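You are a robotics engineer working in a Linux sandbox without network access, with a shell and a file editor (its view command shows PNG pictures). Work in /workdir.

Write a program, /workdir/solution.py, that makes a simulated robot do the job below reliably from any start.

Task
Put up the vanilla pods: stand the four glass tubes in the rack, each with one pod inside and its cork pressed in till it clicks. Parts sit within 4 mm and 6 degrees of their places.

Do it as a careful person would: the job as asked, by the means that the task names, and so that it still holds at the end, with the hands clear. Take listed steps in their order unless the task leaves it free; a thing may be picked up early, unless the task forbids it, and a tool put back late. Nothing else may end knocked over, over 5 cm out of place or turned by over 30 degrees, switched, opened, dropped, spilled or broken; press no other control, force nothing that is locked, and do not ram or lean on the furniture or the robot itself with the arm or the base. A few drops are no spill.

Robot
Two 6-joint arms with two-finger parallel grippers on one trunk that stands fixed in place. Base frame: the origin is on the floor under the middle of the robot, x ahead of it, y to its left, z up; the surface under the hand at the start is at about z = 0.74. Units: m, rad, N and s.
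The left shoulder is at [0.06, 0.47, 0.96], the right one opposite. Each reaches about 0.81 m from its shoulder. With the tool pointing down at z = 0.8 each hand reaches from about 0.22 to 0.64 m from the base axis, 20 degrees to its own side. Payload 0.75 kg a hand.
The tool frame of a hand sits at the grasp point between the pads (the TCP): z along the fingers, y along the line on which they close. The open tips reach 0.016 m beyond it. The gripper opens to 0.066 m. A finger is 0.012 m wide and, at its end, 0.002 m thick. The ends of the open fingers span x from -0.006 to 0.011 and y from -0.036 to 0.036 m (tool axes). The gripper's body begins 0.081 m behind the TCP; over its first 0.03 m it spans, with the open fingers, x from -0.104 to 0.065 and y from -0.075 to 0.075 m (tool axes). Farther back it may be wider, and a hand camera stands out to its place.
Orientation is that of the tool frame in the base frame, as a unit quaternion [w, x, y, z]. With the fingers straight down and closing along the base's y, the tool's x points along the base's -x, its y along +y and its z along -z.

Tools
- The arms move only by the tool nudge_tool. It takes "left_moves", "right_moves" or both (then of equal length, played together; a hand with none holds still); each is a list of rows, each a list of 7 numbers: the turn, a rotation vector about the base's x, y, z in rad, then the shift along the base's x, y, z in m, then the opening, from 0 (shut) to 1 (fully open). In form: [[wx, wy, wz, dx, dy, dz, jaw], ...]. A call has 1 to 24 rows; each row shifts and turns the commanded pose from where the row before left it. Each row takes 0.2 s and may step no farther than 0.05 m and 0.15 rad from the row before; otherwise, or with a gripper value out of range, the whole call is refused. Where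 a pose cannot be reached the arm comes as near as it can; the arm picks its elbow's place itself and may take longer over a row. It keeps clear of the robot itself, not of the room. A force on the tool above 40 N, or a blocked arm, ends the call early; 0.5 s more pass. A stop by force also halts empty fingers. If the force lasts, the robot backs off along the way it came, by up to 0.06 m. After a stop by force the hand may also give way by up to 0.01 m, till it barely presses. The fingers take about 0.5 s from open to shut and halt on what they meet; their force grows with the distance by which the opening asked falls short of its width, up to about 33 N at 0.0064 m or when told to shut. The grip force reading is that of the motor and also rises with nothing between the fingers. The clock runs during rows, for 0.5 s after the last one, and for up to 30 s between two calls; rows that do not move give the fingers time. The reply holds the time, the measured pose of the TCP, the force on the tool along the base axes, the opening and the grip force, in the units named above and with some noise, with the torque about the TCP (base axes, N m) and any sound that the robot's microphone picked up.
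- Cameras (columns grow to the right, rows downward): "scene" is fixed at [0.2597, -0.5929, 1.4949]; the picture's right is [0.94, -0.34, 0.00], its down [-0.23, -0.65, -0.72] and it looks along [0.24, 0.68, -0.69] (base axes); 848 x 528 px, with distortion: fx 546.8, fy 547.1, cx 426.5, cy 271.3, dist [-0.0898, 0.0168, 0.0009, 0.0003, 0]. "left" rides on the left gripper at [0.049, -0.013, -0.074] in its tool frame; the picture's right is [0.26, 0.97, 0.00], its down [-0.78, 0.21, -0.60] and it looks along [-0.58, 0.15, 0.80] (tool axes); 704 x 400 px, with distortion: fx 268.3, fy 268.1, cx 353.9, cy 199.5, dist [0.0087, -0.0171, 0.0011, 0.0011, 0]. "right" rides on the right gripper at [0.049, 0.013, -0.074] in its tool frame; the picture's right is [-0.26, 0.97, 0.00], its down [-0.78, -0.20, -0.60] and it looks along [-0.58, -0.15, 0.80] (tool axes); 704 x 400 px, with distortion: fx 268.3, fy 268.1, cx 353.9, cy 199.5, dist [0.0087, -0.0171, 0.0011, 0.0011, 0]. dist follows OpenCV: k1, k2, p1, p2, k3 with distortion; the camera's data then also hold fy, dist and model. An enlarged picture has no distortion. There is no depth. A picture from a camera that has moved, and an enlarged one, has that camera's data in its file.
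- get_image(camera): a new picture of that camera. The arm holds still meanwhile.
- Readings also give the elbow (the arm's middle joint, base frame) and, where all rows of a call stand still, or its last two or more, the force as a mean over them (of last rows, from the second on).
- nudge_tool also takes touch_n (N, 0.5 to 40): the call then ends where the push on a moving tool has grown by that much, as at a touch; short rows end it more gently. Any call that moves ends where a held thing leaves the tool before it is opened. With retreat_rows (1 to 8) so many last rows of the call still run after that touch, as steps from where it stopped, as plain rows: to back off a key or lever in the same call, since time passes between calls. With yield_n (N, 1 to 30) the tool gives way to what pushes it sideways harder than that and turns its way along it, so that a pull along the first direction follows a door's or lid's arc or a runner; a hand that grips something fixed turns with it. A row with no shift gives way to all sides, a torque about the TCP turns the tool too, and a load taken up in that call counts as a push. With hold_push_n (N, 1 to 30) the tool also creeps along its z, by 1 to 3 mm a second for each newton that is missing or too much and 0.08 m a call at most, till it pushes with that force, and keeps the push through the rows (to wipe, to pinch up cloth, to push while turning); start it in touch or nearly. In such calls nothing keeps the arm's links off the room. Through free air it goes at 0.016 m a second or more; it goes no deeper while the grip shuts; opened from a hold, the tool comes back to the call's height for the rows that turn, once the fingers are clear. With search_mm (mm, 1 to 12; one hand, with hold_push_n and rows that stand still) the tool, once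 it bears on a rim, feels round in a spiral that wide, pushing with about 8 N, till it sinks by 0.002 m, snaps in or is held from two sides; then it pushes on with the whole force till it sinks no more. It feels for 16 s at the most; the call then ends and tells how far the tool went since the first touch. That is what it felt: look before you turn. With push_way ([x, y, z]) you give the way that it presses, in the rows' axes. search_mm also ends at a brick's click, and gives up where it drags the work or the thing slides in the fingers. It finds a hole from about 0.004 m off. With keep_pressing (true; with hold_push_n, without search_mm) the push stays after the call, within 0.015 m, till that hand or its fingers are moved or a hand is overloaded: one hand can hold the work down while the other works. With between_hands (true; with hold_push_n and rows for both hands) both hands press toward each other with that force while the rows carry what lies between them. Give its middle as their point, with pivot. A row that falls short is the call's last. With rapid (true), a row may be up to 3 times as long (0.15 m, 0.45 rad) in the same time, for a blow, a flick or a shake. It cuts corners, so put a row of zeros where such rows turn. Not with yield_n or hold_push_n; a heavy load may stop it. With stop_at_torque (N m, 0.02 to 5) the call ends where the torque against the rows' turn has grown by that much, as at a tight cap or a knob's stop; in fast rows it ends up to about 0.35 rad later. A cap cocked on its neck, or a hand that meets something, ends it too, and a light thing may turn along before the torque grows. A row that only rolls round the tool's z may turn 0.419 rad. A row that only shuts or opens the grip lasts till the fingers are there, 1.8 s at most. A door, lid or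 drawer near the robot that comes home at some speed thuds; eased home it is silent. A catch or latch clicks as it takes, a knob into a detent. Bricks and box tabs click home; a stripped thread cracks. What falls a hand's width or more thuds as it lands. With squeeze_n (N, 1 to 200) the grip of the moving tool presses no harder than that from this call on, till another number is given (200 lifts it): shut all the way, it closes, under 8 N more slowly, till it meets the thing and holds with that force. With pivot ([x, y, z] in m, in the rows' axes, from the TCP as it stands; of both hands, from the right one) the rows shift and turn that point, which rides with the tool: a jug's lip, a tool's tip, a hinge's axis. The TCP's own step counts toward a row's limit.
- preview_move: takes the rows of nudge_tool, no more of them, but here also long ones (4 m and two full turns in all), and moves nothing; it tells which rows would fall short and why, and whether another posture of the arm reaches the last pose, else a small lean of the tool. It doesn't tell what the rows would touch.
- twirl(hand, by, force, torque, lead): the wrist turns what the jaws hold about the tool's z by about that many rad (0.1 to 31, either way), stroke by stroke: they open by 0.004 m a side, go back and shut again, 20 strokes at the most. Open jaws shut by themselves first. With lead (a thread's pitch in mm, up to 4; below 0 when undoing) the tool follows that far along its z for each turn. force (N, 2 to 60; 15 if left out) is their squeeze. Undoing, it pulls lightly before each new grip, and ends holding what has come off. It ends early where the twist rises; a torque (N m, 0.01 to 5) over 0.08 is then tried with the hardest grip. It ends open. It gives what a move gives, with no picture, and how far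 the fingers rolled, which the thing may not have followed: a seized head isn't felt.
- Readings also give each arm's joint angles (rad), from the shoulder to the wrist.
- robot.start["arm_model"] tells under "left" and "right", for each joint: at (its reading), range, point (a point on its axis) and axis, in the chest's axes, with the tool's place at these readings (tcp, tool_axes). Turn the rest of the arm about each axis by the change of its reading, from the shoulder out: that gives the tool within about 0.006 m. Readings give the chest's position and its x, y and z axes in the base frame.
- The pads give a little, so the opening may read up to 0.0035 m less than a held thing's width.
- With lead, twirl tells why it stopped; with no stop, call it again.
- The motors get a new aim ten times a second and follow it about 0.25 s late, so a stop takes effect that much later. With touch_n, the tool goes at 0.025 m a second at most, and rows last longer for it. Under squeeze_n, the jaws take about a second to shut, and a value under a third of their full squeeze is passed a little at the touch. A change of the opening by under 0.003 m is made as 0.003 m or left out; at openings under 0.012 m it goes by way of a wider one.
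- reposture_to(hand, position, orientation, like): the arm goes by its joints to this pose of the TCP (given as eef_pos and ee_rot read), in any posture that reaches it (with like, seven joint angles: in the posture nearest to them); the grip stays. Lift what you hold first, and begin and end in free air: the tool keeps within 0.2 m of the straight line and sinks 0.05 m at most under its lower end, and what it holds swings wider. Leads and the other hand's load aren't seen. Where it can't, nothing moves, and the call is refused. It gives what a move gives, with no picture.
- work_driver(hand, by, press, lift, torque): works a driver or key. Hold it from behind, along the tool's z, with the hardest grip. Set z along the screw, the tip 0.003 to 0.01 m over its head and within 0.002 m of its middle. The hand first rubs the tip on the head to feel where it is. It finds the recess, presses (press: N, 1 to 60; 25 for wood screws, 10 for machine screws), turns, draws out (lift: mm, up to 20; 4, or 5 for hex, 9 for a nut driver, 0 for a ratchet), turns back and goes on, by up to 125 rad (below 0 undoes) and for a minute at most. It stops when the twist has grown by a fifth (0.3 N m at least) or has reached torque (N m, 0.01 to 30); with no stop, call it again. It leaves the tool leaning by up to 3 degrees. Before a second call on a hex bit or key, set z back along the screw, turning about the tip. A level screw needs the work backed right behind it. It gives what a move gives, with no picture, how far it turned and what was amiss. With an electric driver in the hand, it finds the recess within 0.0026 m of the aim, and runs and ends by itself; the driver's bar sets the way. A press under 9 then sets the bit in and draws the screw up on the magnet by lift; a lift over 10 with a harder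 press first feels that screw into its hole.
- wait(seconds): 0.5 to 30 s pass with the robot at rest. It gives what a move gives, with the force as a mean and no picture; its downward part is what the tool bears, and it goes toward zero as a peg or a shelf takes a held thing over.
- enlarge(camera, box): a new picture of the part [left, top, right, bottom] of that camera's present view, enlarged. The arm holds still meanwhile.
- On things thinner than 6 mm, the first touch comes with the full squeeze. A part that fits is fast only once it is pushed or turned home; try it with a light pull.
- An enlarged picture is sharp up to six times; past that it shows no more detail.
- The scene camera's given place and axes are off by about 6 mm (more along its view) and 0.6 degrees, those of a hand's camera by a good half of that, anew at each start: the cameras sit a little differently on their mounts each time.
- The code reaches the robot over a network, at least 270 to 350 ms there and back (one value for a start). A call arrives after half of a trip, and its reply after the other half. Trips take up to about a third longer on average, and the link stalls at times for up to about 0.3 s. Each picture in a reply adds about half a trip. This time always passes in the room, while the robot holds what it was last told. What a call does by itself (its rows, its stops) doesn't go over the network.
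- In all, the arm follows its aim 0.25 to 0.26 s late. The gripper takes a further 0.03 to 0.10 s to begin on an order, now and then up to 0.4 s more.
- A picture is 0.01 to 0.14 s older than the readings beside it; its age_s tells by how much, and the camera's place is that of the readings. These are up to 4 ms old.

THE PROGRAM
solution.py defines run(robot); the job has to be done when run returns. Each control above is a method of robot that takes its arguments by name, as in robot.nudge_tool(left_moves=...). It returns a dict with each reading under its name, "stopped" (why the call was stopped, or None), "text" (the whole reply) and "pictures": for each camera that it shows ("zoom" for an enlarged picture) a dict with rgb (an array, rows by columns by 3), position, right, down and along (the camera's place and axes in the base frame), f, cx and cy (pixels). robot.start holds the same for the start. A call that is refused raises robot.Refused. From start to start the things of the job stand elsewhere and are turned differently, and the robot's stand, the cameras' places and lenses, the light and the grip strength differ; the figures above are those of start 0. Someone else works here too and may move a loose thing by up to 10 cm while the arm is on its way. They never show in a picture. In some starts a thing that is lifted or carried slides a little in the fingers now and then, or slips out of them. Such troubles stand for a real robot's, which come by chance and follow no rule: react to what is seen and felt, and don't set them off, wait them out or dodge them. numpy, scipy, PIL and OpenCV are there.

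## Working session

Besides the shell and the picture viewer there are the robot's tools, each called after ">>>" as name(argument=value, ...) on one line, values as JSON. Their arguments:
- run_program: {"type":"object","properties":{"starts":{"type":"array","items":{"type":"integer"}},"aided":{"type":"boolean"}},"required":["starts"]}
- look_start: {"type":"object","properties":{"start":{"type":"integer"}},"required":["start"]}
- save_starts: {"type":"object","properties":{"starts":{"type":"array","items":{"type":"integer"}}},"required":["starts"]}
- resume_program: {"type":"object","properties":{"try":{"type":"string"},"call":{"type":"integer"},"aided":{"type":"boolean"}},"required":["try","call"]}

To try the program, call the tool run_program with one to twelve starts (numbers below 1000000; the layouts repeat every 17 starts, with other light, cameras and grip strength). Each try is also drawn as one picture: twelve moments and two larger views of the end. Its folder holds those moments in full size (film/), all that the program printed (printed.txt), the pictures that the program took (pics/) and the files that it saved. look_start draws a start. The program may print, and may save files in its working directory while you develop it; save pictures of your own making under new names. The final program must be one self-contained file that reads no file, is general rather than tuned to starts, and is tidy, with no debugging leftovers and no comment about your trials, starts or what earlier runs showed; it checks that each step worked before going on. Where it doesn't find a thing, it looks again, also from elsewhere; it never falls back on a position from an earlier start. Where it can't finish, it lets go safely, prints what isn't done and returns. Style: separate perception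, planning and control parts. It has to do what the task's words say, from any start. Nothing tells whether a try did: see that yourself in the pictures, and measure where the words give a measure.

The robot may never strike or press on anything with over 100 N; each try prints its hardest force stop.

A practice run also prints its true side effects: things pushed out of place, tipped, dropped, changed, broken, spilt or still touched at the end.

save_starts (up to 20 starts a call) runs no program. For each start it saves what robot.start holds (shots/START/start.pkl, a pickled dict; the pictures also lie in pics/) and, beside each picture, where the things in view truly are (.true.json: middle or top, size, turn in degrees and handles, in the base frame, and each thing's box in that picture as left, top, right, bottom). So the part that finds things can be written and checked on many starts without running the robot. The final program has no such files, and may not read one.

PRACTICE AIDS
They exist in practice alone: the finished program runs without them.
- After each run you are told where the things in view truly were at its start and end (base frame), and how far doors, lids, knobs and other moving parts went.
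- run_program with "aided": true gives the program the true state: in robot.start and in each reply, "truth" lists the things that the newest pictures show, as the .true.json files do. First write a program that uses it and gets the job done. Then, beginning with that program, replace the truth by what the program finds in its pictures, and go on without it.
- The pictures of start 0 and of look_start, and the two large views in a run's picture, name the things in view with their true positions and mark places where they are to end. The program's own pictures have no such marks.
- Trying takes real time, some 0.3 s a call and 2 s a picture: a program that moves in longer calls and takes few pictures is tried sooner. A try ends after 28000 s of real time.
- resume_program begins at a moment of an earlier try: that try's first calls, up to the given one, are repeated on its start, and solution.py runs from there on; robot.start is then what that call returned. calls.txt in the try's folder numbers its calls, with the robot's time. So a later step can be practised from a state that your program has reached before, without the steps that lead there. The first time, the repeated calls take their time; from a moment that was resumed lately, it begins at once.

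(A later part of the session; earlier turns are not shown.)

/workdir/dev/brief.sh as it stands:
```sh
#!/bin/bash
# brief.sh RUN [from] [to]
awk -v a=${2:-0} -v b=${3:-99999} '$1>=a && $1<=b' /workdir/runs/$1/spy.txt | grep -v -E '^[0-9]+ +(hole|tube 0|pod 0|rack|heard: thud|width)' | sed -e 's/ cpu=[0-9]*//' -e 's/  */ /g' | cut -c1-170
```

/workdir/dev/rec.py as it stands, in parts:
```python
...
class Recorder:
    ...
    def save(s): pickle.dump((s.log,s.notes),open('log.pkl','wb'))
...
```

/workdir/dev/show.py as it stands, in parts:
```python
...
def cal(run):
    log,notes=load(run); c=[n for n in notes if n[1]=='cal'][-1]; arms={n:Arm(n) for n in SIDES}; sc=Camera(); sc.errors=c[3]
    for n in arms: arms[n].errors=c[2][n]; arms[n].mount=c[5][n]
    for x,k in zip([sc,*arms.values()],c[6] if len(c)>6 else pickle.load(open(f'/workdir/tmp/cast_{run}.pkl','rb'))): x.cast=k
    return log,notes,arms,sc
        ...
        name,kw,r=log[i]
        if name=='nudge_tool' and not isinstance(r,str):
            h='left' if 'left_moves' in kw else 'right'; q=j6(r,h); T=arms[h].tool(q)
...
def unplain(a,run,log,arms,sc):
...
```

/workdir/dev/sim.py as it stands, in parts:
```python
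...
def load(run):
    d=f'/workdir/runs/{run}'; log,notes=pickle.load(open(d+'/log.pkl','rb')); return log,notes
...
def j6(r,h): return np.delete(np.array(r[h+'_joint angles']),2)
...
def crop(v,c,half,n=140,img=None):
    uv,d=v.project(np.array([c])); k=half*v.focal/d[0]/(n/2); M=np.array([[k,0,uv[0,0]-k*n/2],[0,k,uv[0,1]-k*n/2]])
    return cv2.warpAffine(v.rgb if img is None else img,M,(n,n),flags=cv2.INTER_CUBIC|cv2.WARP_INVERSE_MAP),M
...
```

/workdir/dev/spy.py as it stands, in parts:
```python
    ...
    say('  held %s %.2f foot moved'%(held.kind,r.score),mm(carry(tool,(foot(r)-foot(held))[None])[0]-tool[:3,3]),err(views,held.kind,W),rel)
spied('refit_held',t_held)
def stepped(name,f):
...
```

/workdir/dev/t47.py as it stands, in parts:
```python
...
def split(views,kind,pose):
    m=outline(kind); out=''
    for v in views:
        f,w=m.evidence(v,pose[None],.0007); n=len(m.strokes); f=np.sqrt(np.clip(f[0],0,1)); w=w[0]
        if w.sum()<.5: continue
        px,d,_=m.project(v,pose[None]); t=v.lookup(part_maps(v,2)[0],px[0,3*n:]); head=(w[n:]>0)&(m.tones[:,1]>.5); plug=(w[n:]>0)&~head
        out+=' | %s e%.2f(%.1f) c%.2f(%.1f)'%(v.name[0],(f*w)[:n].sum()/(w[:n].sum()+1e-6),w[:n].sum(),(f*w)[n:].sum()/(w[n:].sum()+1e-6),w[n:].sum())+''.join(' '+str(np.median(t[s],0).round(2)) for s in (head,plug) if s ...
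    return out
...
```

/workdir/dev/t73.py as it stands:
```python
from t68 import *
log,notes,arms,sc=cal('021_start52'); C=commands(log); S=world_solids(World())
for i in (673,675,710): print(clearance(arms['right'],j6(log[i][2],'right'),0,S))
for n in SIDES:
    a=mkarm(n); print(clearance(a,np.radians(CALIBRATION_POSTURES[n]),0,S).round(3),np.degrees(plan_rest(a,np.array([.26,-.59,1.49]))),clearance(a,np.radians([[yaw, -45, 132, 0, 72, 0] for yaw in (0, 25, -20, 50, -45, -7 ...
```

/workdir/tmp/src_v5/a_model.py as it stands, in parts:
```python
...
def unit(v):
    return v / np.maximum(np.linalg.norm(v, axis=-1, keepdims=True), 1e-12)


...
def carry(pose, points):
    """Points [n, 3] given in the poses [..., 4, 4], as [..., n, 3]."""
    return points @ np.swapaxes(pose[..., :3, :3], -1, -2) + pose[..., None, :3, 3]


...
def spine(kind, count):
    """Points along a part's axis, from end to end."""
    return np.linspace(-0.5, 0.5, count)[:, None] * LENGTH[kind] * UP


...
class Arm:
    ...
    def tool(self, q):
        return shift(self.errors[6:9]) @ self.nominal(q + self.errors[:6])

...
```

>>> run_program(starts=[60,56,68,54,57,65,66])

```text
start 60: the program ran to its end; ended at 1770 s after 740 calls; force stops 0; side effects: none; picture: runs/022_start60/film.png
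truly, at the start (base frame, m): tube rack middle [0.606, 0.114, 0.769], turned 94.0 degrees; glass tube middle [0.573, 0.492, 0.767], turned 84.0 degrees; glass tube middle [0.567, 0.436, 0.767], turned 84.0 degrees; glass tube middle [0.56, 0.372, 0.767], turned 84.0 degrees; glass tube middle [0.553, 0.313, 0.767], turned 84.0 degrees; whole vanilla pod middle [0.603, -0.071, 0.764], turned 90.0 degrees; whole vanilla pod middle [0.603, -0.123, 0.764], turned 90.0 degrees; whole vanilla pod middle [0.603, -0.175, 0.764], turned 90.0 degrees; whole vanilla pod middle [0.603, -0.227, 0.764], turned 90.0 degrees; cork middle [0.478, -0.072, 0.763], turned -90.0 degrees; cork middle [0.478, -0.124, 0.763], turned -90.0 degrees; cork middle [0.478, -0.176, 0.763], turned -90.0 degrees; cork middle [0.463, -0.249, 0.762], turned -4.0 degrees; pod board middle [0.568, -0.15, 0.753], turned -90.0 degrees; tube board middle [0.563, 0.404, 0.751], turned -96.0 degrees
truly, at the end (base frame, m): tube rack middle [0.384, 0.046, 0.769], turned 174.0 degrees; glass tube middle [0.357, 0.05, 0.84], turned -11.0 degrees; glass tube middle [0.461, 0.038, 0.84], turned -13.0 degrees; glass tube middle [0.409, 0.043, 0.84], turned -2.0 degrees; glass tube middle [0.306, 0.055, 0.84], turned -12.0 degrees; whole vanilla pod middle [0.303, 0.053, 0.83], turned -170.0 degrees; whole vanilla pod middle [0.354, 0.053, 0.83], turned 147.0 degrees; whole vanilla pod middle [0.405, 0.041, 0.83], turned 180.0 degrees; whole vanilla pod middle [0.457, 0.039, 0.83], turned 167.0 degrees; cork middle [0.306, 0.055, 0.924], turned -38.0 degrees; cork middle [0.409, 0.043, 0.924], turned -128.0 degrees; cork middle [0.357, 0.05, 0.924], turned -127.0 degrees; cork middle [0.461, 0.038, 0.924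], turned 147.0 degrees; tube board middle [0.563, 0.402, 0.751], turned -96.0 degrees
Setback: the pod cannot be put in as it is held.
All four tubes stand in the rack, each with a pod inside and its cork clicked in.

start 56: the program ran to its end; ended at 1591 s after 665 calls; force stops 0; side effects: none; picture: runs/022_start56/film.png
truly, at the start (base frame, m): tube rack middle [0.54, 0.049, 0.769], turned -145.0 degrees; glass tube middle [0.561, 0.443, 0.767], turned 100.0 degrees; glass tube middle [0.571, 0.388, 0.767], turned 100.0 degrees; glass tube middle [0.583, 0.325, 0.767], turned 100.0 degrees; glass tube middle [0.594, 0.266, 0.767], turned 100.0 degrees; whole vanilla pod middle [0.597, -0.124, 0.764], turned 93.0 degrees; whole vanilla pod middle [0.6, -0.176, 0.764], turned 93.0 degrees; whole vanilla pod middle [0.603, -0.227, 0.764], turned 93.0 degrees; whole vanilla pod middle [0.606, -0.279, 0.764], turned 93.0 degrees; cork middle [0.478, -0.236, 0.763], turned 60.0 degrees; cork middle [0.475, -0.184, 0.763], turned -87.0 degrees; cork middle [0.636, -0.368, 0.753], turned -53.0 degrees; cork middle [0.5, -0.307, 0.762], turned 99.0 degrees; pod board middle [0.566, -0.205, 0.753], turned -87.0 degrees; tube board middle [0.577, 0.356, 0.751], turned -80.0 degrees
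truly, at the end (base frame, m): tube rack middle [0.391, 0.018, 0.769], turned 174.0 degrees; glass tube middle [0.468, 0.011, 0.84], turned 12.0 degrees; glass tube middle [0.417, 0.016, 0.84], turned -19.0 degrees; glass tube middle [0.366, 0.021, 0.84], turned -6.0 degrees; glass tube middle [0.313, 0.026, 0.84], turned -10.0 degrees; whole vanilla pod middle [0.309, 0.026, 0.83], turned 168.0 degrees; whole vanilla pod middle [0.362, 0.019, 0.83], turned 177.0 degrees; whole vanilla pod middle [0.412, 0.017, 0.83], turned 167.0 degrees; whole vanilla pod middle [0.464, 0.01, 0.83], turned -175.0 degrees; cork middle [0.417, 0.016, 0.924], turned 150.0 degrees; cork middle [0.366, 0.021, 0.924], turned -49.0 degrees; cork middle [0.313, 0.026, 0.924], turned 127.0 degrees; cork middle [0.468, 0.011, 0.924], turned -165.0 degrees
All four tubes stand in the rack, each with a pod inside and its cork clicked in.

start 68: the program ran to its end; ended at 1661 s after 690 calls; force stops 0; side effects: none; picture: runs/022_start68/film.png
truly, at the start (base frame, m): tube rack middle [0.553, 0.194, 0.769], turned 176.0 degrees; glass tube middle [0.566, 0.492, 0.767], turned 95.0 degrees; glass tube middle [0.571, 0.436, 0.767], turned 95.0 degrees; glass tube middle [0.576, 0.373, 0.767], turned 95.0 degrees; glass tube middle [0.582, 0.313, 0.767], turned 95.0 degrees; whole vanilla pod middle [0.61, -0.067, 0.764], turned 90.0 degrees; whole vanilla pod middle [0.61, -0.119, 0.764], turned 90.0 degrees; whole vanilla pod middle [0.611, -0.171, 0.764], turned 90.0 degrees; whole vanilla pod middle [0.611, -0.223, 0.764], turned 90.0 degrees; cork middle [0.461, -0.047, 0.762], turned 89.0 degrees; cork middle [0.562, -0.309, 0.753], turned 109.0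 degrees; cork middle [0.486, -0.096, 0.762], turned 75.0 degrees; cork middle [0.486, -0.224, 0.763], turned -90.0 degrees; pod board middle [0.576, -0.146, 0.753], turned -90.0 degrees; tube board middle [0.573, 0.405, 0.751], turned -85.0 degrees
truly, at the end (base frame, m): tube rack middle [0.397, 0.052, 0.769], turned 173.0 degrees; glass tube middle [0.474, 0.041, 0.84], turned 10.0 degrees; glass tube middle [0.423, 0.049, 0.84], turned -16.0 degrees; glass tube middle [0.371, 0.054, 0.84], turned -11.0 degrees; glass tube middle [0.32, 0.062, 0.84], turned -7.0 degrees; whole vanilla pod middle [0.316, 0.065, 0.83], turned 151.0 degrees; whole vanilla pod middle [0.368, 0.057, 0.83], turned 145.0 degrees; whole vanilla pod middle [0.419, 0.048, 0.83], turned 172.0 degrees; whole vanilla pod middle [0.47, 0.043, 0.83], turned 161.0 degrees; cork middle [0.423, 0.049, 0.924], turned 40.0 degrees; cork middle [0.32, 0.062, 0.924], turned -14.0 degrees; cork middle [0.474, 0.041, 0.924], turned 38.0 degrees; cork middle [0.371, 0.054, 0.924], turned 19.0 degrees; tube board middle [0.574, 0.404, 0.751], turned -85.0 degrees
All four tubes stand in the rack, each with a pod inside and its cork clicked in.

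start 54: the program ran to its end; ended at 1789 s after 738 calls; force stops 0; side effects: none; picture: runs/022_start54/film.png
truly, at the start (base frame, m): tube rack middle [0.617, 0.069, 0.769], turned 65.0 degrees; glass tube middle [0.574, 0.447, 0.767], turned 94.0 degrees; glass tube middle [0.579, 0.391, 0.767], turned 94.0 degrees; glass tube middle [0.583, 0.327, 0.767], turned 94.0 degrees; glass tube middle [0.588, 0.267, 0.767], turned 94.0 degrees; whole vanilla pod middle [0.6, -0.121, 0.764], turned 93.0 degrees; whole vanilla pod middle [0.603, -0.173, 0.764], turned 93.0 degrees; whole vanilla pod middle [0.605, -0.225, 0.764], turned 93.0 degrees; whole vanilla pod middle [0.608, -0.277, 0.764], turned 93.0 degrees; cork middle [0.437, -0.285, 0.753], turned -165.0 degrees; cork middle [0.447, -0.18, 0.762], turned 147.0 degrees; cork middle [0.481, -0.233, 0.763], turned -87.0 degrees; cork middle [0.526, -0.368, 0.753], turned 173.0 degrees; tube board middle [0.581, 0.359, 0.751], turned -86.0 degrees; pod board middle [0.569, -0.202, 0.753], turned -87.0 degrees
truly, at the end (base frame, m): tube rack middle [0.394, 0.025, 0.769], turned -9.0 degrees; glass tube middle [0.471, 0.013, 0.84], turned 12.0 degrees; glass tube middle [0.419, 0.021, 0.84], turned -16.0 degrees; glass tube middle [0.368, 0.029, 0.84], turned -25.0 degrees; glass tube middle [0.317, 0.038, 0.84], turned -9.0 degrees; whole vanilla pod middle [0.313, 0.038, 0.83], turned 168.0 degrees; whole vanilla pod middle [0.364, 0.027, 0.83], turned 177.0 degrees; whole vanilla pod middle [0.415, 0.022, 0.83], turned 169.0 degrees; whole vanilla pod middle [0.466, 0.015, 0.83], turned 174.0 degrees; cork middle [0.419, 0.021, 0.924], turned 44.0 degrees; cork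 middle [0.471, 0.013, 0.924], turned -139.0 degrees; cork middle [0.368, 0.029, 0.924], turned 4.0 degrees; cork middle [0.317, 0.038, 0.924], turned 133.0 degrees
Setback: the cork is not where it was seen.
All four tubes stand in the rack, each with a pod inside and its cork clicked in.

start 57: the program ran to its end; ended at 1632 s after 687 calls; force stops 1, the hardest at 40 N; side effects: none; picture: runs/022_start57/film.png
truly, at the start (base frame, m): tube rack middle [0.563, 0.07, 0.769], turned 32.0 degrees; glass tube middle [0.591, 0.448, 0.767], turned 82.0 degrees; glass tube middle [0.583, 0.392, 0.767], turned 82.0 degrees; glass tube middle [0.573, 0.329, 0.767], turned 82.0 degrees; glass tube middle [0.565, 0.27, 0.767], turned 82.0 degrees; whole vanilla pod middle [0.603, -0.121, 0.764], turned 90.0 degrees; whole vanilla pod middle [0.603, -0.173, 0.764], turned 90.0 degrees; whole vanilla pod middle [0.603, -0.225, 0.764], turned 90.0 degrees; whole vanilla pod middle [0.603, -0.277, 0.764], turned 90.0 degrees; cork middle [0.433, -0.145, 0.753], turned -5.0 degrees; cork middle [0.478, -0.174, 0.763], turned -90.0 degrees; cork middle [0.674, -0.32, 0.753], turned -54.0 degrees; cork middle [0.377, -0.297, 0.753], turned 62.0 degrees; pod board middle [0.568, -0.2, 0.753], turned -90.0 degrees
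truly, at the end (base frame, m): tube rack middle [0.404, 0.021, 0.769], turned -6.0 degrees; glass tube middle [0.43, 0.019, 0.84], turned 7.0 degrees; glass tube middle [0.481, 0.013, 0.84], turned 1.0 degrees; glass tube middle [0.378, 0.023, 0.84], turned -4.0 degrees; glass tube middle [0.326, 0.029, 0.84], turned -5.0 degrees; whole vanilla pod middle [0.321, 0.029, 0.83], turned 179.0 degrees; whole vanilla pod middle [0.374, 0.021, 0.83], turned -177.0 degrees; whole vanilla pod middle [0.428, 0.022, 0.83], turned 152.0 degrees; whole vanilla pod middle [0.478, 0.011, 0.83], turned 176.0 degrees; cork middle [0.481, 0.013, 0.924], turned 47.0 degrees; cork middle [0.43, 0.019, 0.924], turned -67.0 degrees; cork middle [0.378, 0.023, 0.924], turned -107.0 degrees; cork middle [0.326, 0.029, 0.924], turned 107.0 degrees
Setback: the right arm stopped: stopped in row 5 (right hand): the force on the tool passed its limit at 40 N (the readings are from after the stop); the commanded pose is now the measured one.
All four tubes stand in the rack, each with a pod inside and its cork clicked in.

start 65: the program ran to its end; ended at 2278 s after 932 calls; force stops 0; side effects: none; picture: runs/022_start65/film.png
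truly, at the start (base frame, m): tube rack middle [0.547, 0.227, 0.769], turned -167.0 degrees; glass tube middle [0.605, 0.54, 0.767], turned 88.0 degrees; glass tube middle [0.603, 0.483, 0.767], turned 88.0 degrees; glass tube middle [0.6, 0.42, 0.767], turned 88.0 degrees; glass tube middle [0.598, 0.36, 0.767], turned 88.0 degrees; whole vanilla pod middle [0.569, -0.011, 0.764], turned 98.0 degrees; whole vanilla pod middle [0.576, -0.063, 0.764], turned 98.0 degrees; whole vanilla pod middle [0.584, -0.114, 0.764], turned 98.0 degrees; whole vanilla pod middle [0.591, -0.166, 0.764], turned 98.0 degrees; cork middle [0.493, 0.092, 0.754], turned -59.0 degrees; cork middle [0.658, -0.216, 0.752], turned -129.0 degrees; cork middle [0.476, -0.109, 0.762], turned -157.0 degrees; cork middle [0.468, -0.184, 0.763], turned -82.0 degrees; tube board middle [0.601, 0.452, 0.751], turned -92.0 degrees; pod board middle [0.546, -0.094, 0.753], turned -82.0 degrees
truly, at the end (base frame, m): tube rack middle [0.379, 0.022, 0.769], turned 164.0 degrees; glass tube middle [0.304, 0.042, 0.84], turned -14.0 degrees; glass tube middle [0.453, 0.0, 0.84], turned -11.0 degrees; glass tube middle [0.403, 0.014, 0.84], turned -3.0 degrees; glass tube middle [0.354, 0.028, 0.84], turned -8.0 degrees; whole vanilla pod middle [0.349, 0.028, 0.83], turned 155.0 degrees; whole vanilla pod middle [0.3, 0.041, 0.83], turned -177.0 degrees; whole vanilla pod middle [0.399, 0.014, 0.83], turned 179.0 degrees; whole vanilla pod middle [0.449, 0.002, 0.83], turned -178.0 degrees; cork middle [0.304, 0.042, 0.924], turned 52.0 degrees; cork middle [0.354, 0.028, 0.924], turned 11.0 degrees; cork middle [0.453, 0.0, 0.924], turned 175.0 degrees; cork middle [0.403, 0.014, 0.924], turned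 -143.0 degrees
Setback: the fingers met something on their way.
Setback: the fingers met something on their way.
Setback: the pod cannot be put in as it is held.
Setback: the cork is not where it was seen.
All four tubes stand in the rack, each with a pod inside and its cork clicked in.

start 66: the program ran to its end; ended at 1498 s after 652 calls; force stops 0; side effects: none; picture: runs/022_start66/film.png
truly, at the start (base frame, m): tube rack middle [0.553, 0.071, 0.769], turned 26.0 degrees; glass tube middle [0.604, 0.445, 0.767], turned 80.0 degrees; glass tube middle [0.594, 0.389, 0.767], turned 80.0 degrees; glass tube middle [0.583, 0.326, 0.767], turned 80.0 degrees; glass tube middle [0.573, 0.267, 0.767], turned 80.0 degrees; whole vanilla pod middle [0.597, -0.115, 0.764], turned 93.0 degrees; whole vanilla pod middle [0.6, -0.167, 0.764], turned 93.0 degrees; whole vanilla pod middle [0.603, -0.219, 0.764], turned 93.0 degrees; whole vanilla pod middle [0.606, -0.271, 0.764], turned 93.0 degrees; cork middle [0.494, -0.129, 0.762], turned 104.0 degrees; cork middle [0.475, -0.175, 0.763], turned -87.0 degrees; cork middle [0.45, -0.261, 0.762], turned 21.0 degrees; cork middle [0.482, -0.323, 0.752], turned -154.0 degrees; tube board middle [0.589, 0.358, 0.751], turned -100.0 degrees
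truly, at the end (base frame, m): tube rack middle [0.412, 0.044, 0.769], turned -6.0 degrees; glass tube middle [0.334, 0.052, 0.84], turned -9.0 degrees; glass tube middle [0.489, 0.036, 0.84], turned -9.0 degrees; glass tube middle [0.386, 0.047, 0.84], turned -10.0 degrees; glass tube middle [0.438, 0.041, 0.84], turned 2.0 degrees; whole vanilla pod middle [0.331, 0.055, 0.83], turned 157.0 degrees; whole vanilla pod middle [0.383, 0.049, 0.83], turned 163.0 degrees; whole vanilla pod middle [0.433, 0.04, 0.83], turned 173.0 degrees; whole vanilla pod middle [0.485, 0.037, 0.83], turned 176.0 degrees; cork middle [0.438, 0.041, 0.924], turned 178.0 degrees; cork middle [0.334, 0.052, 0.924], turned -125.0 degrees; cork middle [0.489, 0.036, 0.924], turned -31.0 degrees; cork middle [0.386, 0.047, 0.924], turned 38.0 degrees
All four tubes stand in the rack, each with a pod inside and its cork clicked in.
```

View /workdir/runs/022_start60/film.png

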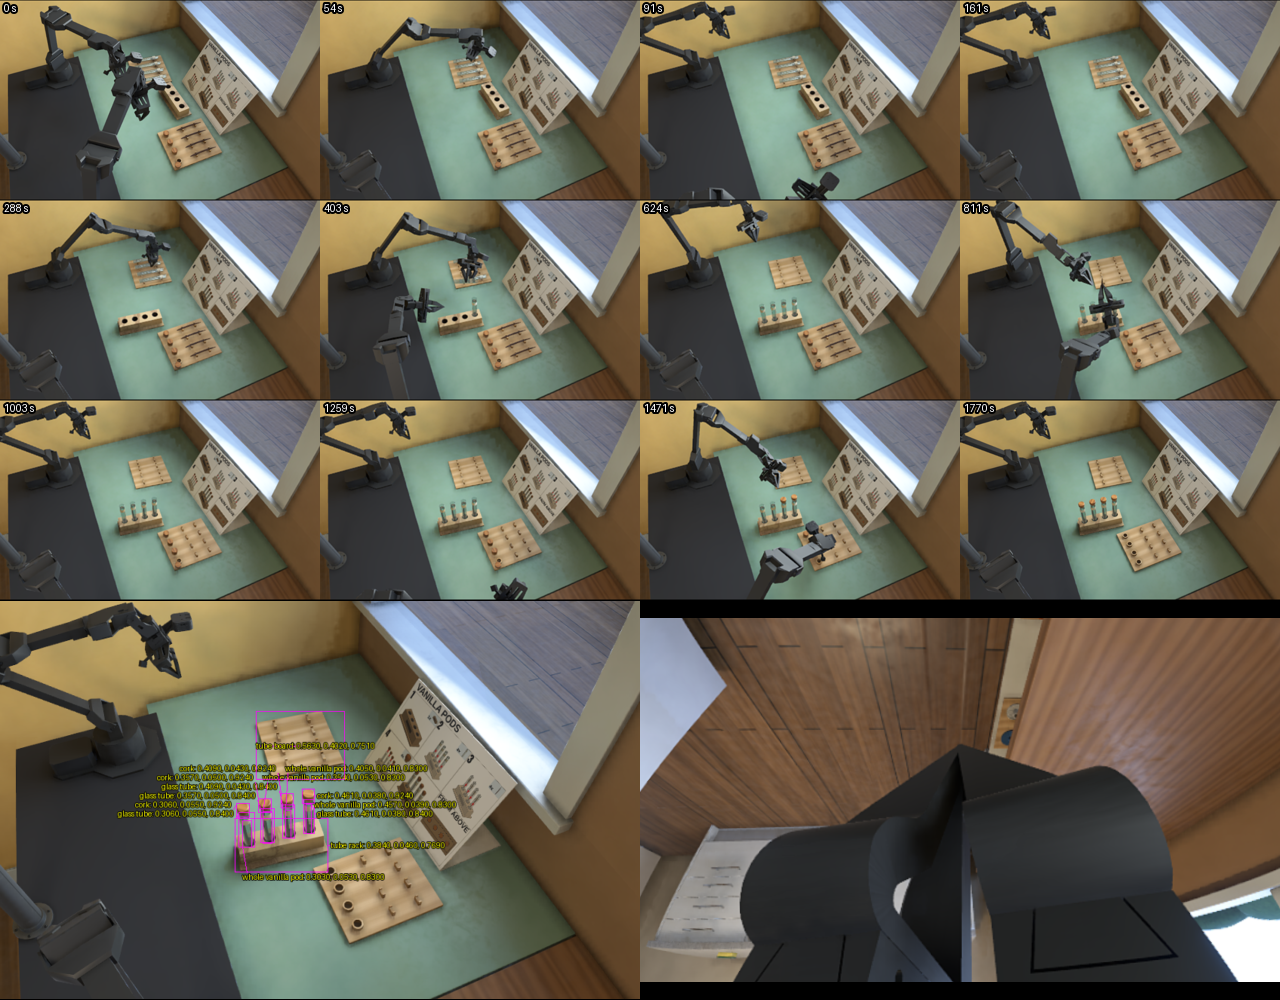

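```bash
cd /workdir/dev; python t73.py 2>/dev/null >/dev/null; cat > t74.py <<'E'
from sim import *
import glob
for d in sorted(glob.glob('/workdir/runs/019_*/log.pkl'))[:8]:
    run=d.split('/')[-2]; log,notes=load(run); T=[]
    for n,kw,r in log[::-1][:40]:
        if not isinstance(r,str):
            for t in r.get('truth') or []:
                if not any(o['name']==t['name'] and np.linalg.norm(np.subtract(o['centre'],t['centre']))<.01 for o in T): T.append(t)
    tubes=[t for t in T if t['name']=='glass tube']; out=[]
    for p in T:
        if 'vanilla' in p['name'] and p['centre'][2]>.82:
            t=min(tubes,key=lambda t:np.linalg.norm(np.subtract(t['centre'],p['centre'])))
            out.append('%.1f/%s(tube %s)'%(1e3*np.linalg.norm(np.subtract(t['centre'],p['centre'])[:2]),p['tilt'],t['tilt'])); last=p
    print(run,out)
print(last); print(tubes[0])
E
python t74.py; cd ..; for r in runs/022_*; do echo $r $(grep -E 'moved (pod|tube) board' $r/spy.txt | sed -e 's/  */ /g' -e 's/moved //' -e 's/ board//' | tr '\n' ';'); done
```

```text
019_start19 ['5.1/2(tube 0)', '5.0/3(tube 0)', '4.5/3(tube 0)', '4.0/3(tube 0)', '357.4/0(tube 0)']
019_start20 ['5.1/3(tube 0)', '5.1/3(tube 0)', '4.1/3(tube 0)', '5.1/2(tube 0)']
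019_start24 ['5.1/3(tube 0)', '4.1/3(tube 0)', '5.1/2(tube 0)', '4.2/3(tube 0)']
019_start27 ['5.1/2(tube 0)', '4.2/4(tube 0)', '5.0/3(tube 0)', '4.1/3(tube 0)']
019_start29 ['4.0/3(tube 0)', '5.1/3(tube 0)', '3.6/5(tube 0)', '380.5/0(tube 0)']
019_start31 ['4.5/3(tube 0)', '5.1/2(tube 0)', '4.0/3(tube 0)', '4.1/3(tube 0)', '386.9/0(tube 0)']
019_start33 ['4.5/2(tube 0)', '4.0/3(tube 0)', '4.5/3(tube 0)', '5.4/2(tube 0)', '370.2/0(tube 0)']
019_start34 ['4.1/3(tube 0)', '4.2/3(tube 0)', '4.2/3(tube 0)', '360.8/0(tube 0)']
{'name': 'vanilla leaflet', 'centre': [0.831, 0.075, 0.873], 'size': [0.42, 0.193, 0.265], 'yaw': -89.0, 'tilt': 0, 'foot_top_z': [0.74, 1.005]}
{'name': 'glass tube', 'centre': [0.318, 0.062, 0.84], 'size': [0.024, 0.024, 0.165], 'yaw': -14.0, 'tilt': 0, 'foot_top_z': [0.758, 0.923]}
runs/022_start54
runs/022_start56
runs/022_start57
runs/022_start60 655 pod [-0.005 -0.001 0.023];
runs/022_start65 174 pod [ 0.009 -0.048 0.148];481 pod [-0.002 0.001 0.009];
runs/022_start66
runs/022_start68
```

```bash
cd /workdir; ls start0 start0/pics shots/0 shots/0/pics; python -c "
import json;d=json.load(open('shots/0/pics/000_scene.true.json'));print(json.dumps(d)[:2500])"; python -c "
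from PIL import Image
m=Image.open('start0/pics/000_scene.png'); print(m.size); m.crop((250,130,750,480)).resize((1500,1050),Image.LANCZOS).save('tmp/a.png')"
```

```text
shots/0:
pics
start.pkl

shots/0/pics:
000_left.json
000_left.png
000_left.true.json
000_right.json
000_right.png
000_right.true.json
000_scene.json
000_scene.png
000_scene.true.json

start0:
pics

start0/pics:
000_left.json
000_left.png
000_right.json
000_right.png
000_scene.json
000_scene.png
{"time_s": 0.0, "things": [{"name": "tube rack", "centre": [0.553, 0.194, 0.769], "size": [0.23, 0.09, 0.058], "yaw": 176.0, "tilt": 0, "foot_top_z": [0.74, 0.798], "box": [377, 213, 496, 278]}, {"name": "glass tube", "centre": [0.566, 0.492, 0.767], "size": [0.024, 0.024, 0.165], "yaw": 95.0, "tilt": 90, "foot_top_z": [0.753, 0.781], "box": [364, 153, 431, 179]}, {"name": "glass tube", "centre": [0.571, 0.436, 0.767], "size": [0.024, 0.024, 0.165], "yaw": 95.0, "tilt": 90, "foot_top_z": [0.753, 0.781], "box": [373, 164, 440, 192]}, {"name": "glass tube", "centre": [0.577, 0.373, 0.767], "size": [0.024, 0.024, 0.165], "yaw": 95.0, "tilt": 90, "foot_top_z": [0.753, 0.781], "box": [383, 178, 452, 207]}, {"name": "glass tube", "centre": [0.582, 0.313, 0.767], "size": [0.024, 0.024, 0.165], "yaw": 95.0, "tilt": 90, "foot_top_z": [0.753, 0.781], "box": [393, 192, 465, 222]}, {"name": "whole vanilla pod", "centre": [0.61, -0.067, 0.764], "size": [0.009, 0.005, 0.136], "yaw": 90.0, "tilt": 90, "foot_top_z": [0.761, 0.767], "box": [484, 320, 555, 342]}, {"name": "whole vanilla pod", "centre": [0.61, -0.119, 0.764], "size": [0.009, 0.005, 0.136], "yaw": 90.0, "tilt": 90, "foot_top_z": [0.761, 0.767], "box": [496, 342, 570, 365]}, {"name": "whole vanilla pod", "centre": [0.611, -0.171, 0.764], "size": [0.009, 0.005, 0.136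], "yaw": 90.0, "tilt": 90, "foot_top_z": [0.761, 0.767], "box": [510, 365, 586, 391]}, {"name": "whole vanilla pod", "centre": [0.611, -0.223, 0.764], "size": [0.009, 0.005, 0.136], "yaw": 90.0, "tilt": 90, "foot_top_z": [0.761, 0.767], "box": [525, 389, 603, 418]}, {"name": "cork", "centre": [0.461, -0.048, 0.762], "size": [0.028, 0.028, 0.026], "yaw": 89.0, "tilt": 0, "foot_top_z": [0.749, 0.775], "box": [427, 335, 443, 354]}, {"name": "cork", "centre": [0.562, -0.309, 0.753], "size": [0.028, 0.028, 0.026], "yaw": 109.0, "tilt": 180, "foot_top_z": [0.74, 0.766], "box": [552, 455, 573, 477]}, {"name": "cork", "centre": [0.486, -0.097, 0.762], "size": [0.028, 0.028, 0.026], "yaw": 75.0, "tilt": 3, "foot_top_z": [0.748, 0.776], "box": [451, 352, 468, 371]}, {"name": "cork", "centre": [0.486, -0.225, 0.763], "size": [0.028, 0.028, 0.026], "yaw": -90.0, "tilt": 0, "foot_top_z": [0.75, 0.776], "box": [482, 416, 501, 437]}]}
(848, 528)
```

View /workdir/tmp/a.png

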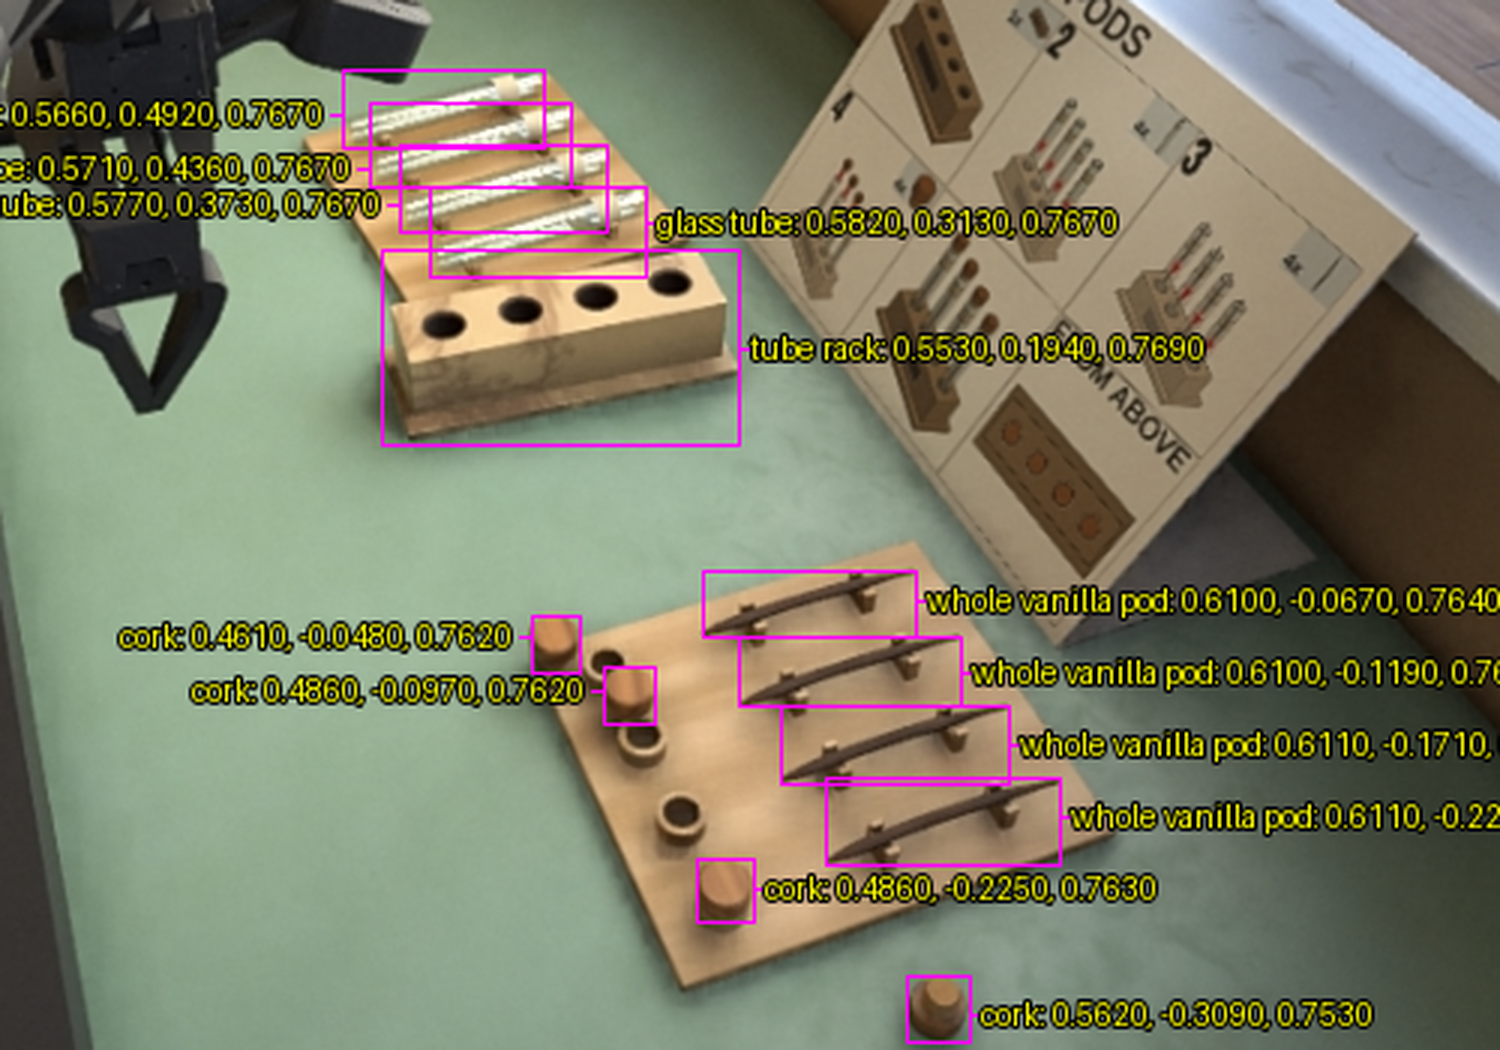

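```bash
cd /workdir/dev; cat > t74.py <<'E'
from show import *
for run in sys.argv[1:]:
    log,notes,arms,sc=cal(run); T=[]; G=[n[2] for n in notes if n[1]=='G'][-1]
    for n,kw,r in log[::-1][:60]:
        if not isinstance(r,str):
            for t in r.get('truth') or []:
                if not any(o['name']==t['name'] and np.linalg.norm(np.subtract(o['centre'],t['centre']))<.015 for o in T): T.append(t)
    tubes=[t for t in T if t['name']=='glass tube' and t['centre'][2]>.83]; pods=[t for t in T if t['name']=='whole vanilla pod' and t['centre'][2]>.82]
    for n in notes:
        if n[1]=='job' and n[2]=='lower':
            s=[m for m in notes if m[1]=='see' and m[2]=='refit_held' and m[0]<=n[0]][-1]
            if s[4] is None or s[4][1]!='pod': continue
            h=n[3][0]; i=next(i for i in range(n[0]+1,len(log)) if log[i][0]=='nudge_tool' and log[i][1][h+'_moves'][0][6]>0)
            W=arms[h].tool(j6(log[i-1][2],h))@s[4][2]; st=[m for m in notes if m[1]=='state' and m[0]<=n[0]][-1]; w=unplain(st[3],run,log,arms,sc)
            seat=min((w.seat('tube',k)[:3,3] for k in range(4)),key=lambda c:np.linalg.norm((c-W[:3,3])[:2]))
            t=min(tubes,key=lambda t:np.linalg.norm((t['centre']-seat)[:2])); p=min(pods,key=lambda t:np.linalg.norm((t['centre']-seat)[:2])); off=np.subtract(p['centre'],t['centre'])[:2]
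            y=unit(W[:2,1]); e=carry(W,spine('pod',2))[:,:2]-seat[:2]; d=np.array([np.cos(np.radians(p['yaw'])),np.sin(np.radians(p['yaw']))])
            print(run,i,'belly %4.0f yaw %4.0f off dir %4.0f size %.1f tilt %s'%(np.degrees(np.arctan2(y[1],y[0])),p['yaw'],np.degrees(np.arctan2(off[1],off[0])),1e3*np.linalg.norm(off),p['tilt']),'foot,top along yaw',(1e3*e@d).round(1),'drop %.0f'%(1e3*(W[2,3]-.83)),'y.tool %.2f'%s[4][2][1,1])
E
python t74.py 019_start{19,20,24,27,29,31,33,34}
```

```text
019_start19 276 belly  157 yaw -167 off dir  180 size 4.0 tilt 3 foot,top along yaw [0.1 0.5] drop 72 y.tool 0.91
019_start19 324 belly  168 yaw  177 off dir -153 size 4.5 tilt 3 foot,top along yaw [ 0.1 -0.5] drop 73 y.tool 1.00
019_start19 354 belly  170 yaw  173 off dir  180 size 5.0 tilt 3 foot,top along yaw [ 0.6 -0. ] drop 110 y.tool -1.00
019_start19 385 belly  167 yaw  177 off dir  169 size 5.1 tilt 2 foot,top along yaw [0.7 0.2] drop 110 y.tool -0.95
019_start20 344 belly  162 yaw  168 off dir -166 size 4.1 tilt 3 foot,top along yaw [-0.8 -1. ] drop 105 y.tool 0.99
019_start20 377 belly  127 yaw  138 off dir -169 size 5.1 tilt 3 foot,top along yaw [-0.   0.1] drop 111 y.tool -0.77
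019_start20 409 belly  136 yaw  149 off dir -169 size 5.1 tilt 3 foot,top along yaw [0.5 0.8] drop 113 y.tool -0.79
019_start20 537 belly -168 yaw -173 off dir  169 size 5.1 tilt 2 foot,top along yaw [0.2 0.3] drop 109 y.tool -0.97
019_start24 423 belly  168 yaw  172 off dir -169 size 5.1 tilt 2 foot,top along yaw [3.  2.3] drop 106 y.tool -1.00
019_start24 462 belly -167 yaw -161 off dir -135 size 4.2 tilt 3 foot,top along yaw [0.3 0.3] drop 107 y.tool -0.96
019_start24 497 belly -176 yaw -177 off dir -166 size 4.1 tilt 3 foot,top along yaw [0.8 0.6] drop 111 y.tool -1.00
019_start24 535 belly  162 yaw  161 off dir -169 size 5.1 tilt 3 foot,top along yaw [0.4 0.2] drop 107 y.tool -0.89
019_start27 296 belly -166 yaw -178 off dir  166 size 4.1 tilt 3 foot,top along yaw [-0.6 -0.7] drop 68 y.tool 0.97
019_start27 326 belly  169 yaw  168 off dir  135 size 4.2 tilt 4 foot,top along yaw [ 0.1 -0.1] drop 109 y.tool -1.00
019_start27 360 belly -170 yaw -174 off dir -143 size 5.0 tilt 3 foot,top along yaw [ 0.3 -0. ] drop 101 y.tool 1.00
019_start27 395 belly -178 yaw -180 off dir -169 size 5.1 tilt 2 foot,top along yaw [1.6 1.1] drop 110 y.tool -1.00
019_start29 341 belly  164 yaw  167 off dir  146 size 3.6 tilt 5 foot,top along yaw [-0.4 -0.5] drop 107 y.tool -1.00
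019_start29 370 belly  165 yaw  157 off dir  169 size 5.1 tilt 3 foot,top along yaw [0.6 0.4] drop 112 y.tool -0.99
019_start29 404 belly  162 yaw  170 off dir  180 size 4.0 tilt 3 foot,top along yaw [0.5 0.3] drop 115 y.tool -0.96
019_start31 355 belly  146 yaw  163 off dir -166 size 4.1 tilt 3 foot,top along yaw [0.2 0.3] drop 108 y.tool -0.96
019_start31 397 belly  152 yaw  162 off dir  180 size 4.0 tilt 3 foot,top along yaw [-0.1  0.5] drop 107 y.tool -0.92
019_start31 447 belly   90 yaw   90 off dir  101 size 5.1 tilt 2 foot,top along yaw [1.  1.1] drop 109 y.tool 0.00
019_start31 489 belly   92 yaw   94 off dir   63 size 4.5 tilt 3 foot,top along yaw [-0.5 -0.5] drop 136 y.tool 0.03
019_start33 296 belly  175 yaw  176 off dir  153 size 4.5 tilt 3 foot,top along yaw [0.3 0.2] drop 102 y.tool 1.00
019_start33 327 belly -156 yaw -162 off dir -158 size 5.4 tilt 2 foot,top along yaw [1.1 0.7] drop 100 y.tool 0.96
019_start33 364 belly  162 yaw  171 off dir  180 size 4.0 tilt 3 foot,top along yaw [-0.6 -0.8] drop 111 y.tool -0.96
019_start33 399 belly -179 yaw -180 off dir -153 size 4.5 tilt 2 foot,top along yaw [ 0.9 -0.3] drop 110 y.tool -1.00
019_start34 285 belly  136 yaw  141 off dir  135 size 4.2 tilt 3 foot,top along yaw [-0.6 -0.8] drop 106 y.tool 0.74
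019_start34 347 belly -172 yaw  151 off dir  135 size 4.2 tilt 3 foot,top along yaw [-0.9 -0.5] drop 127 y.tool 0.99
019_start34 379 belly  149 yaw  154 off dir  166 size 4.1 tilt 3 foot,top along yaw [-1.5 -1.8] drop 136 y.tool -0.84
```

```bash
cd /workdir; dev/brief.sh 022_start65 50 200;  grep -E 'SETBACK' runs/022_*/spy.txt | cut -c1-150
```

```text
60 calibrate True [0.0 0.0]
60 survey t=152
70 world rack [0.545 0.231 0.227] |||
70 cork 0.73 at[469.1 -179.9 761.5] tilt 0; 0.61 at[476.7 -105.4 761.5] tilt 0; 0.54 at[659.3 -210.7 752.9] tilt 64; 0.52 at[492.1 96.3 754.3] tilt 90
70 draw_rack t=159
98 survey t=245
101 moved rack [-0.006 0. 0.022]
108 world rack [0.403 0.08 0.168] |||
108 cork 0.73 at[469.1 -179.8 761.3] tilt 0; 0.61 at[476.8 -105.3 761.4] tilt 0; 0.53 at[659.3 -210.8 753.1] tilt 65; 0.29 at[526.6 22.1 772.6] tilt 90
108 draw_rack t=254
135 survey t=332
138 moved rack [-0.012 -0.01 -0.007]
145 world rack [ 0.381 0.061 -0.008] |||
145 cork 0.74 at[469.2 -180.9 761.4] tilt 0; 0.62 at[476.5 -106.4 761.5] tilt 0; 0.53 at[659.2 -210.8 753.0] tilt 64; 0.49 at[530.9 30.2 761.6] tilt 90
145 draw_rack t=341
171 survey t=414
174 moved pod board [ 0.009 -0.048 0.148]
181 world rack [ 0.378 0.025 -0.269] |||
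181 cork 0.68 at[491.2 -240.8 761.6] tilt 1; 0.65 at[486.6 -166.5 761.8] tilt 1; 0.54 at[532.5 34.2 756.6] tilt 90; 0.31 at[667.0 -233.1 754.4] tilt 90
181 fetch tube 3 t=424
181 chose left [599.6 488.4 767.0] lean 0 angle 90
184 near tube 0.46 moved 2.0 at[599.6 488.6 766.5] tilt 91
189 put_in left 3 t=464
197 reg right True [0.5 0.4 -0.6] head 53
runs/022_start54/spy.txt:595 SETBACK in fetch the cork is not where it was seen
runs/022_start57/spy.txt:85 SETBACK in draw_rack the right arm stopped: stopped in row 5 (right hand): the force on the tool passed its limit at 40 N 
runs/022_start60/spy.txt:400 SETBACK in put_in the pod cannot be put in as it is held
runs/022_start65/spy.txt:439 SETBACK in fetch the fingers met something on their way
runs/022_start65/spy.txt:478 SETBACK in fetch the fingers met something on their way
runs/022_start65/spy.txt:580 SETBACK in put_in the pod cannot be put in as it is held
runs/022_start65/spy.txt:723 SETBACK in fetch the cork is not where it was seen
```

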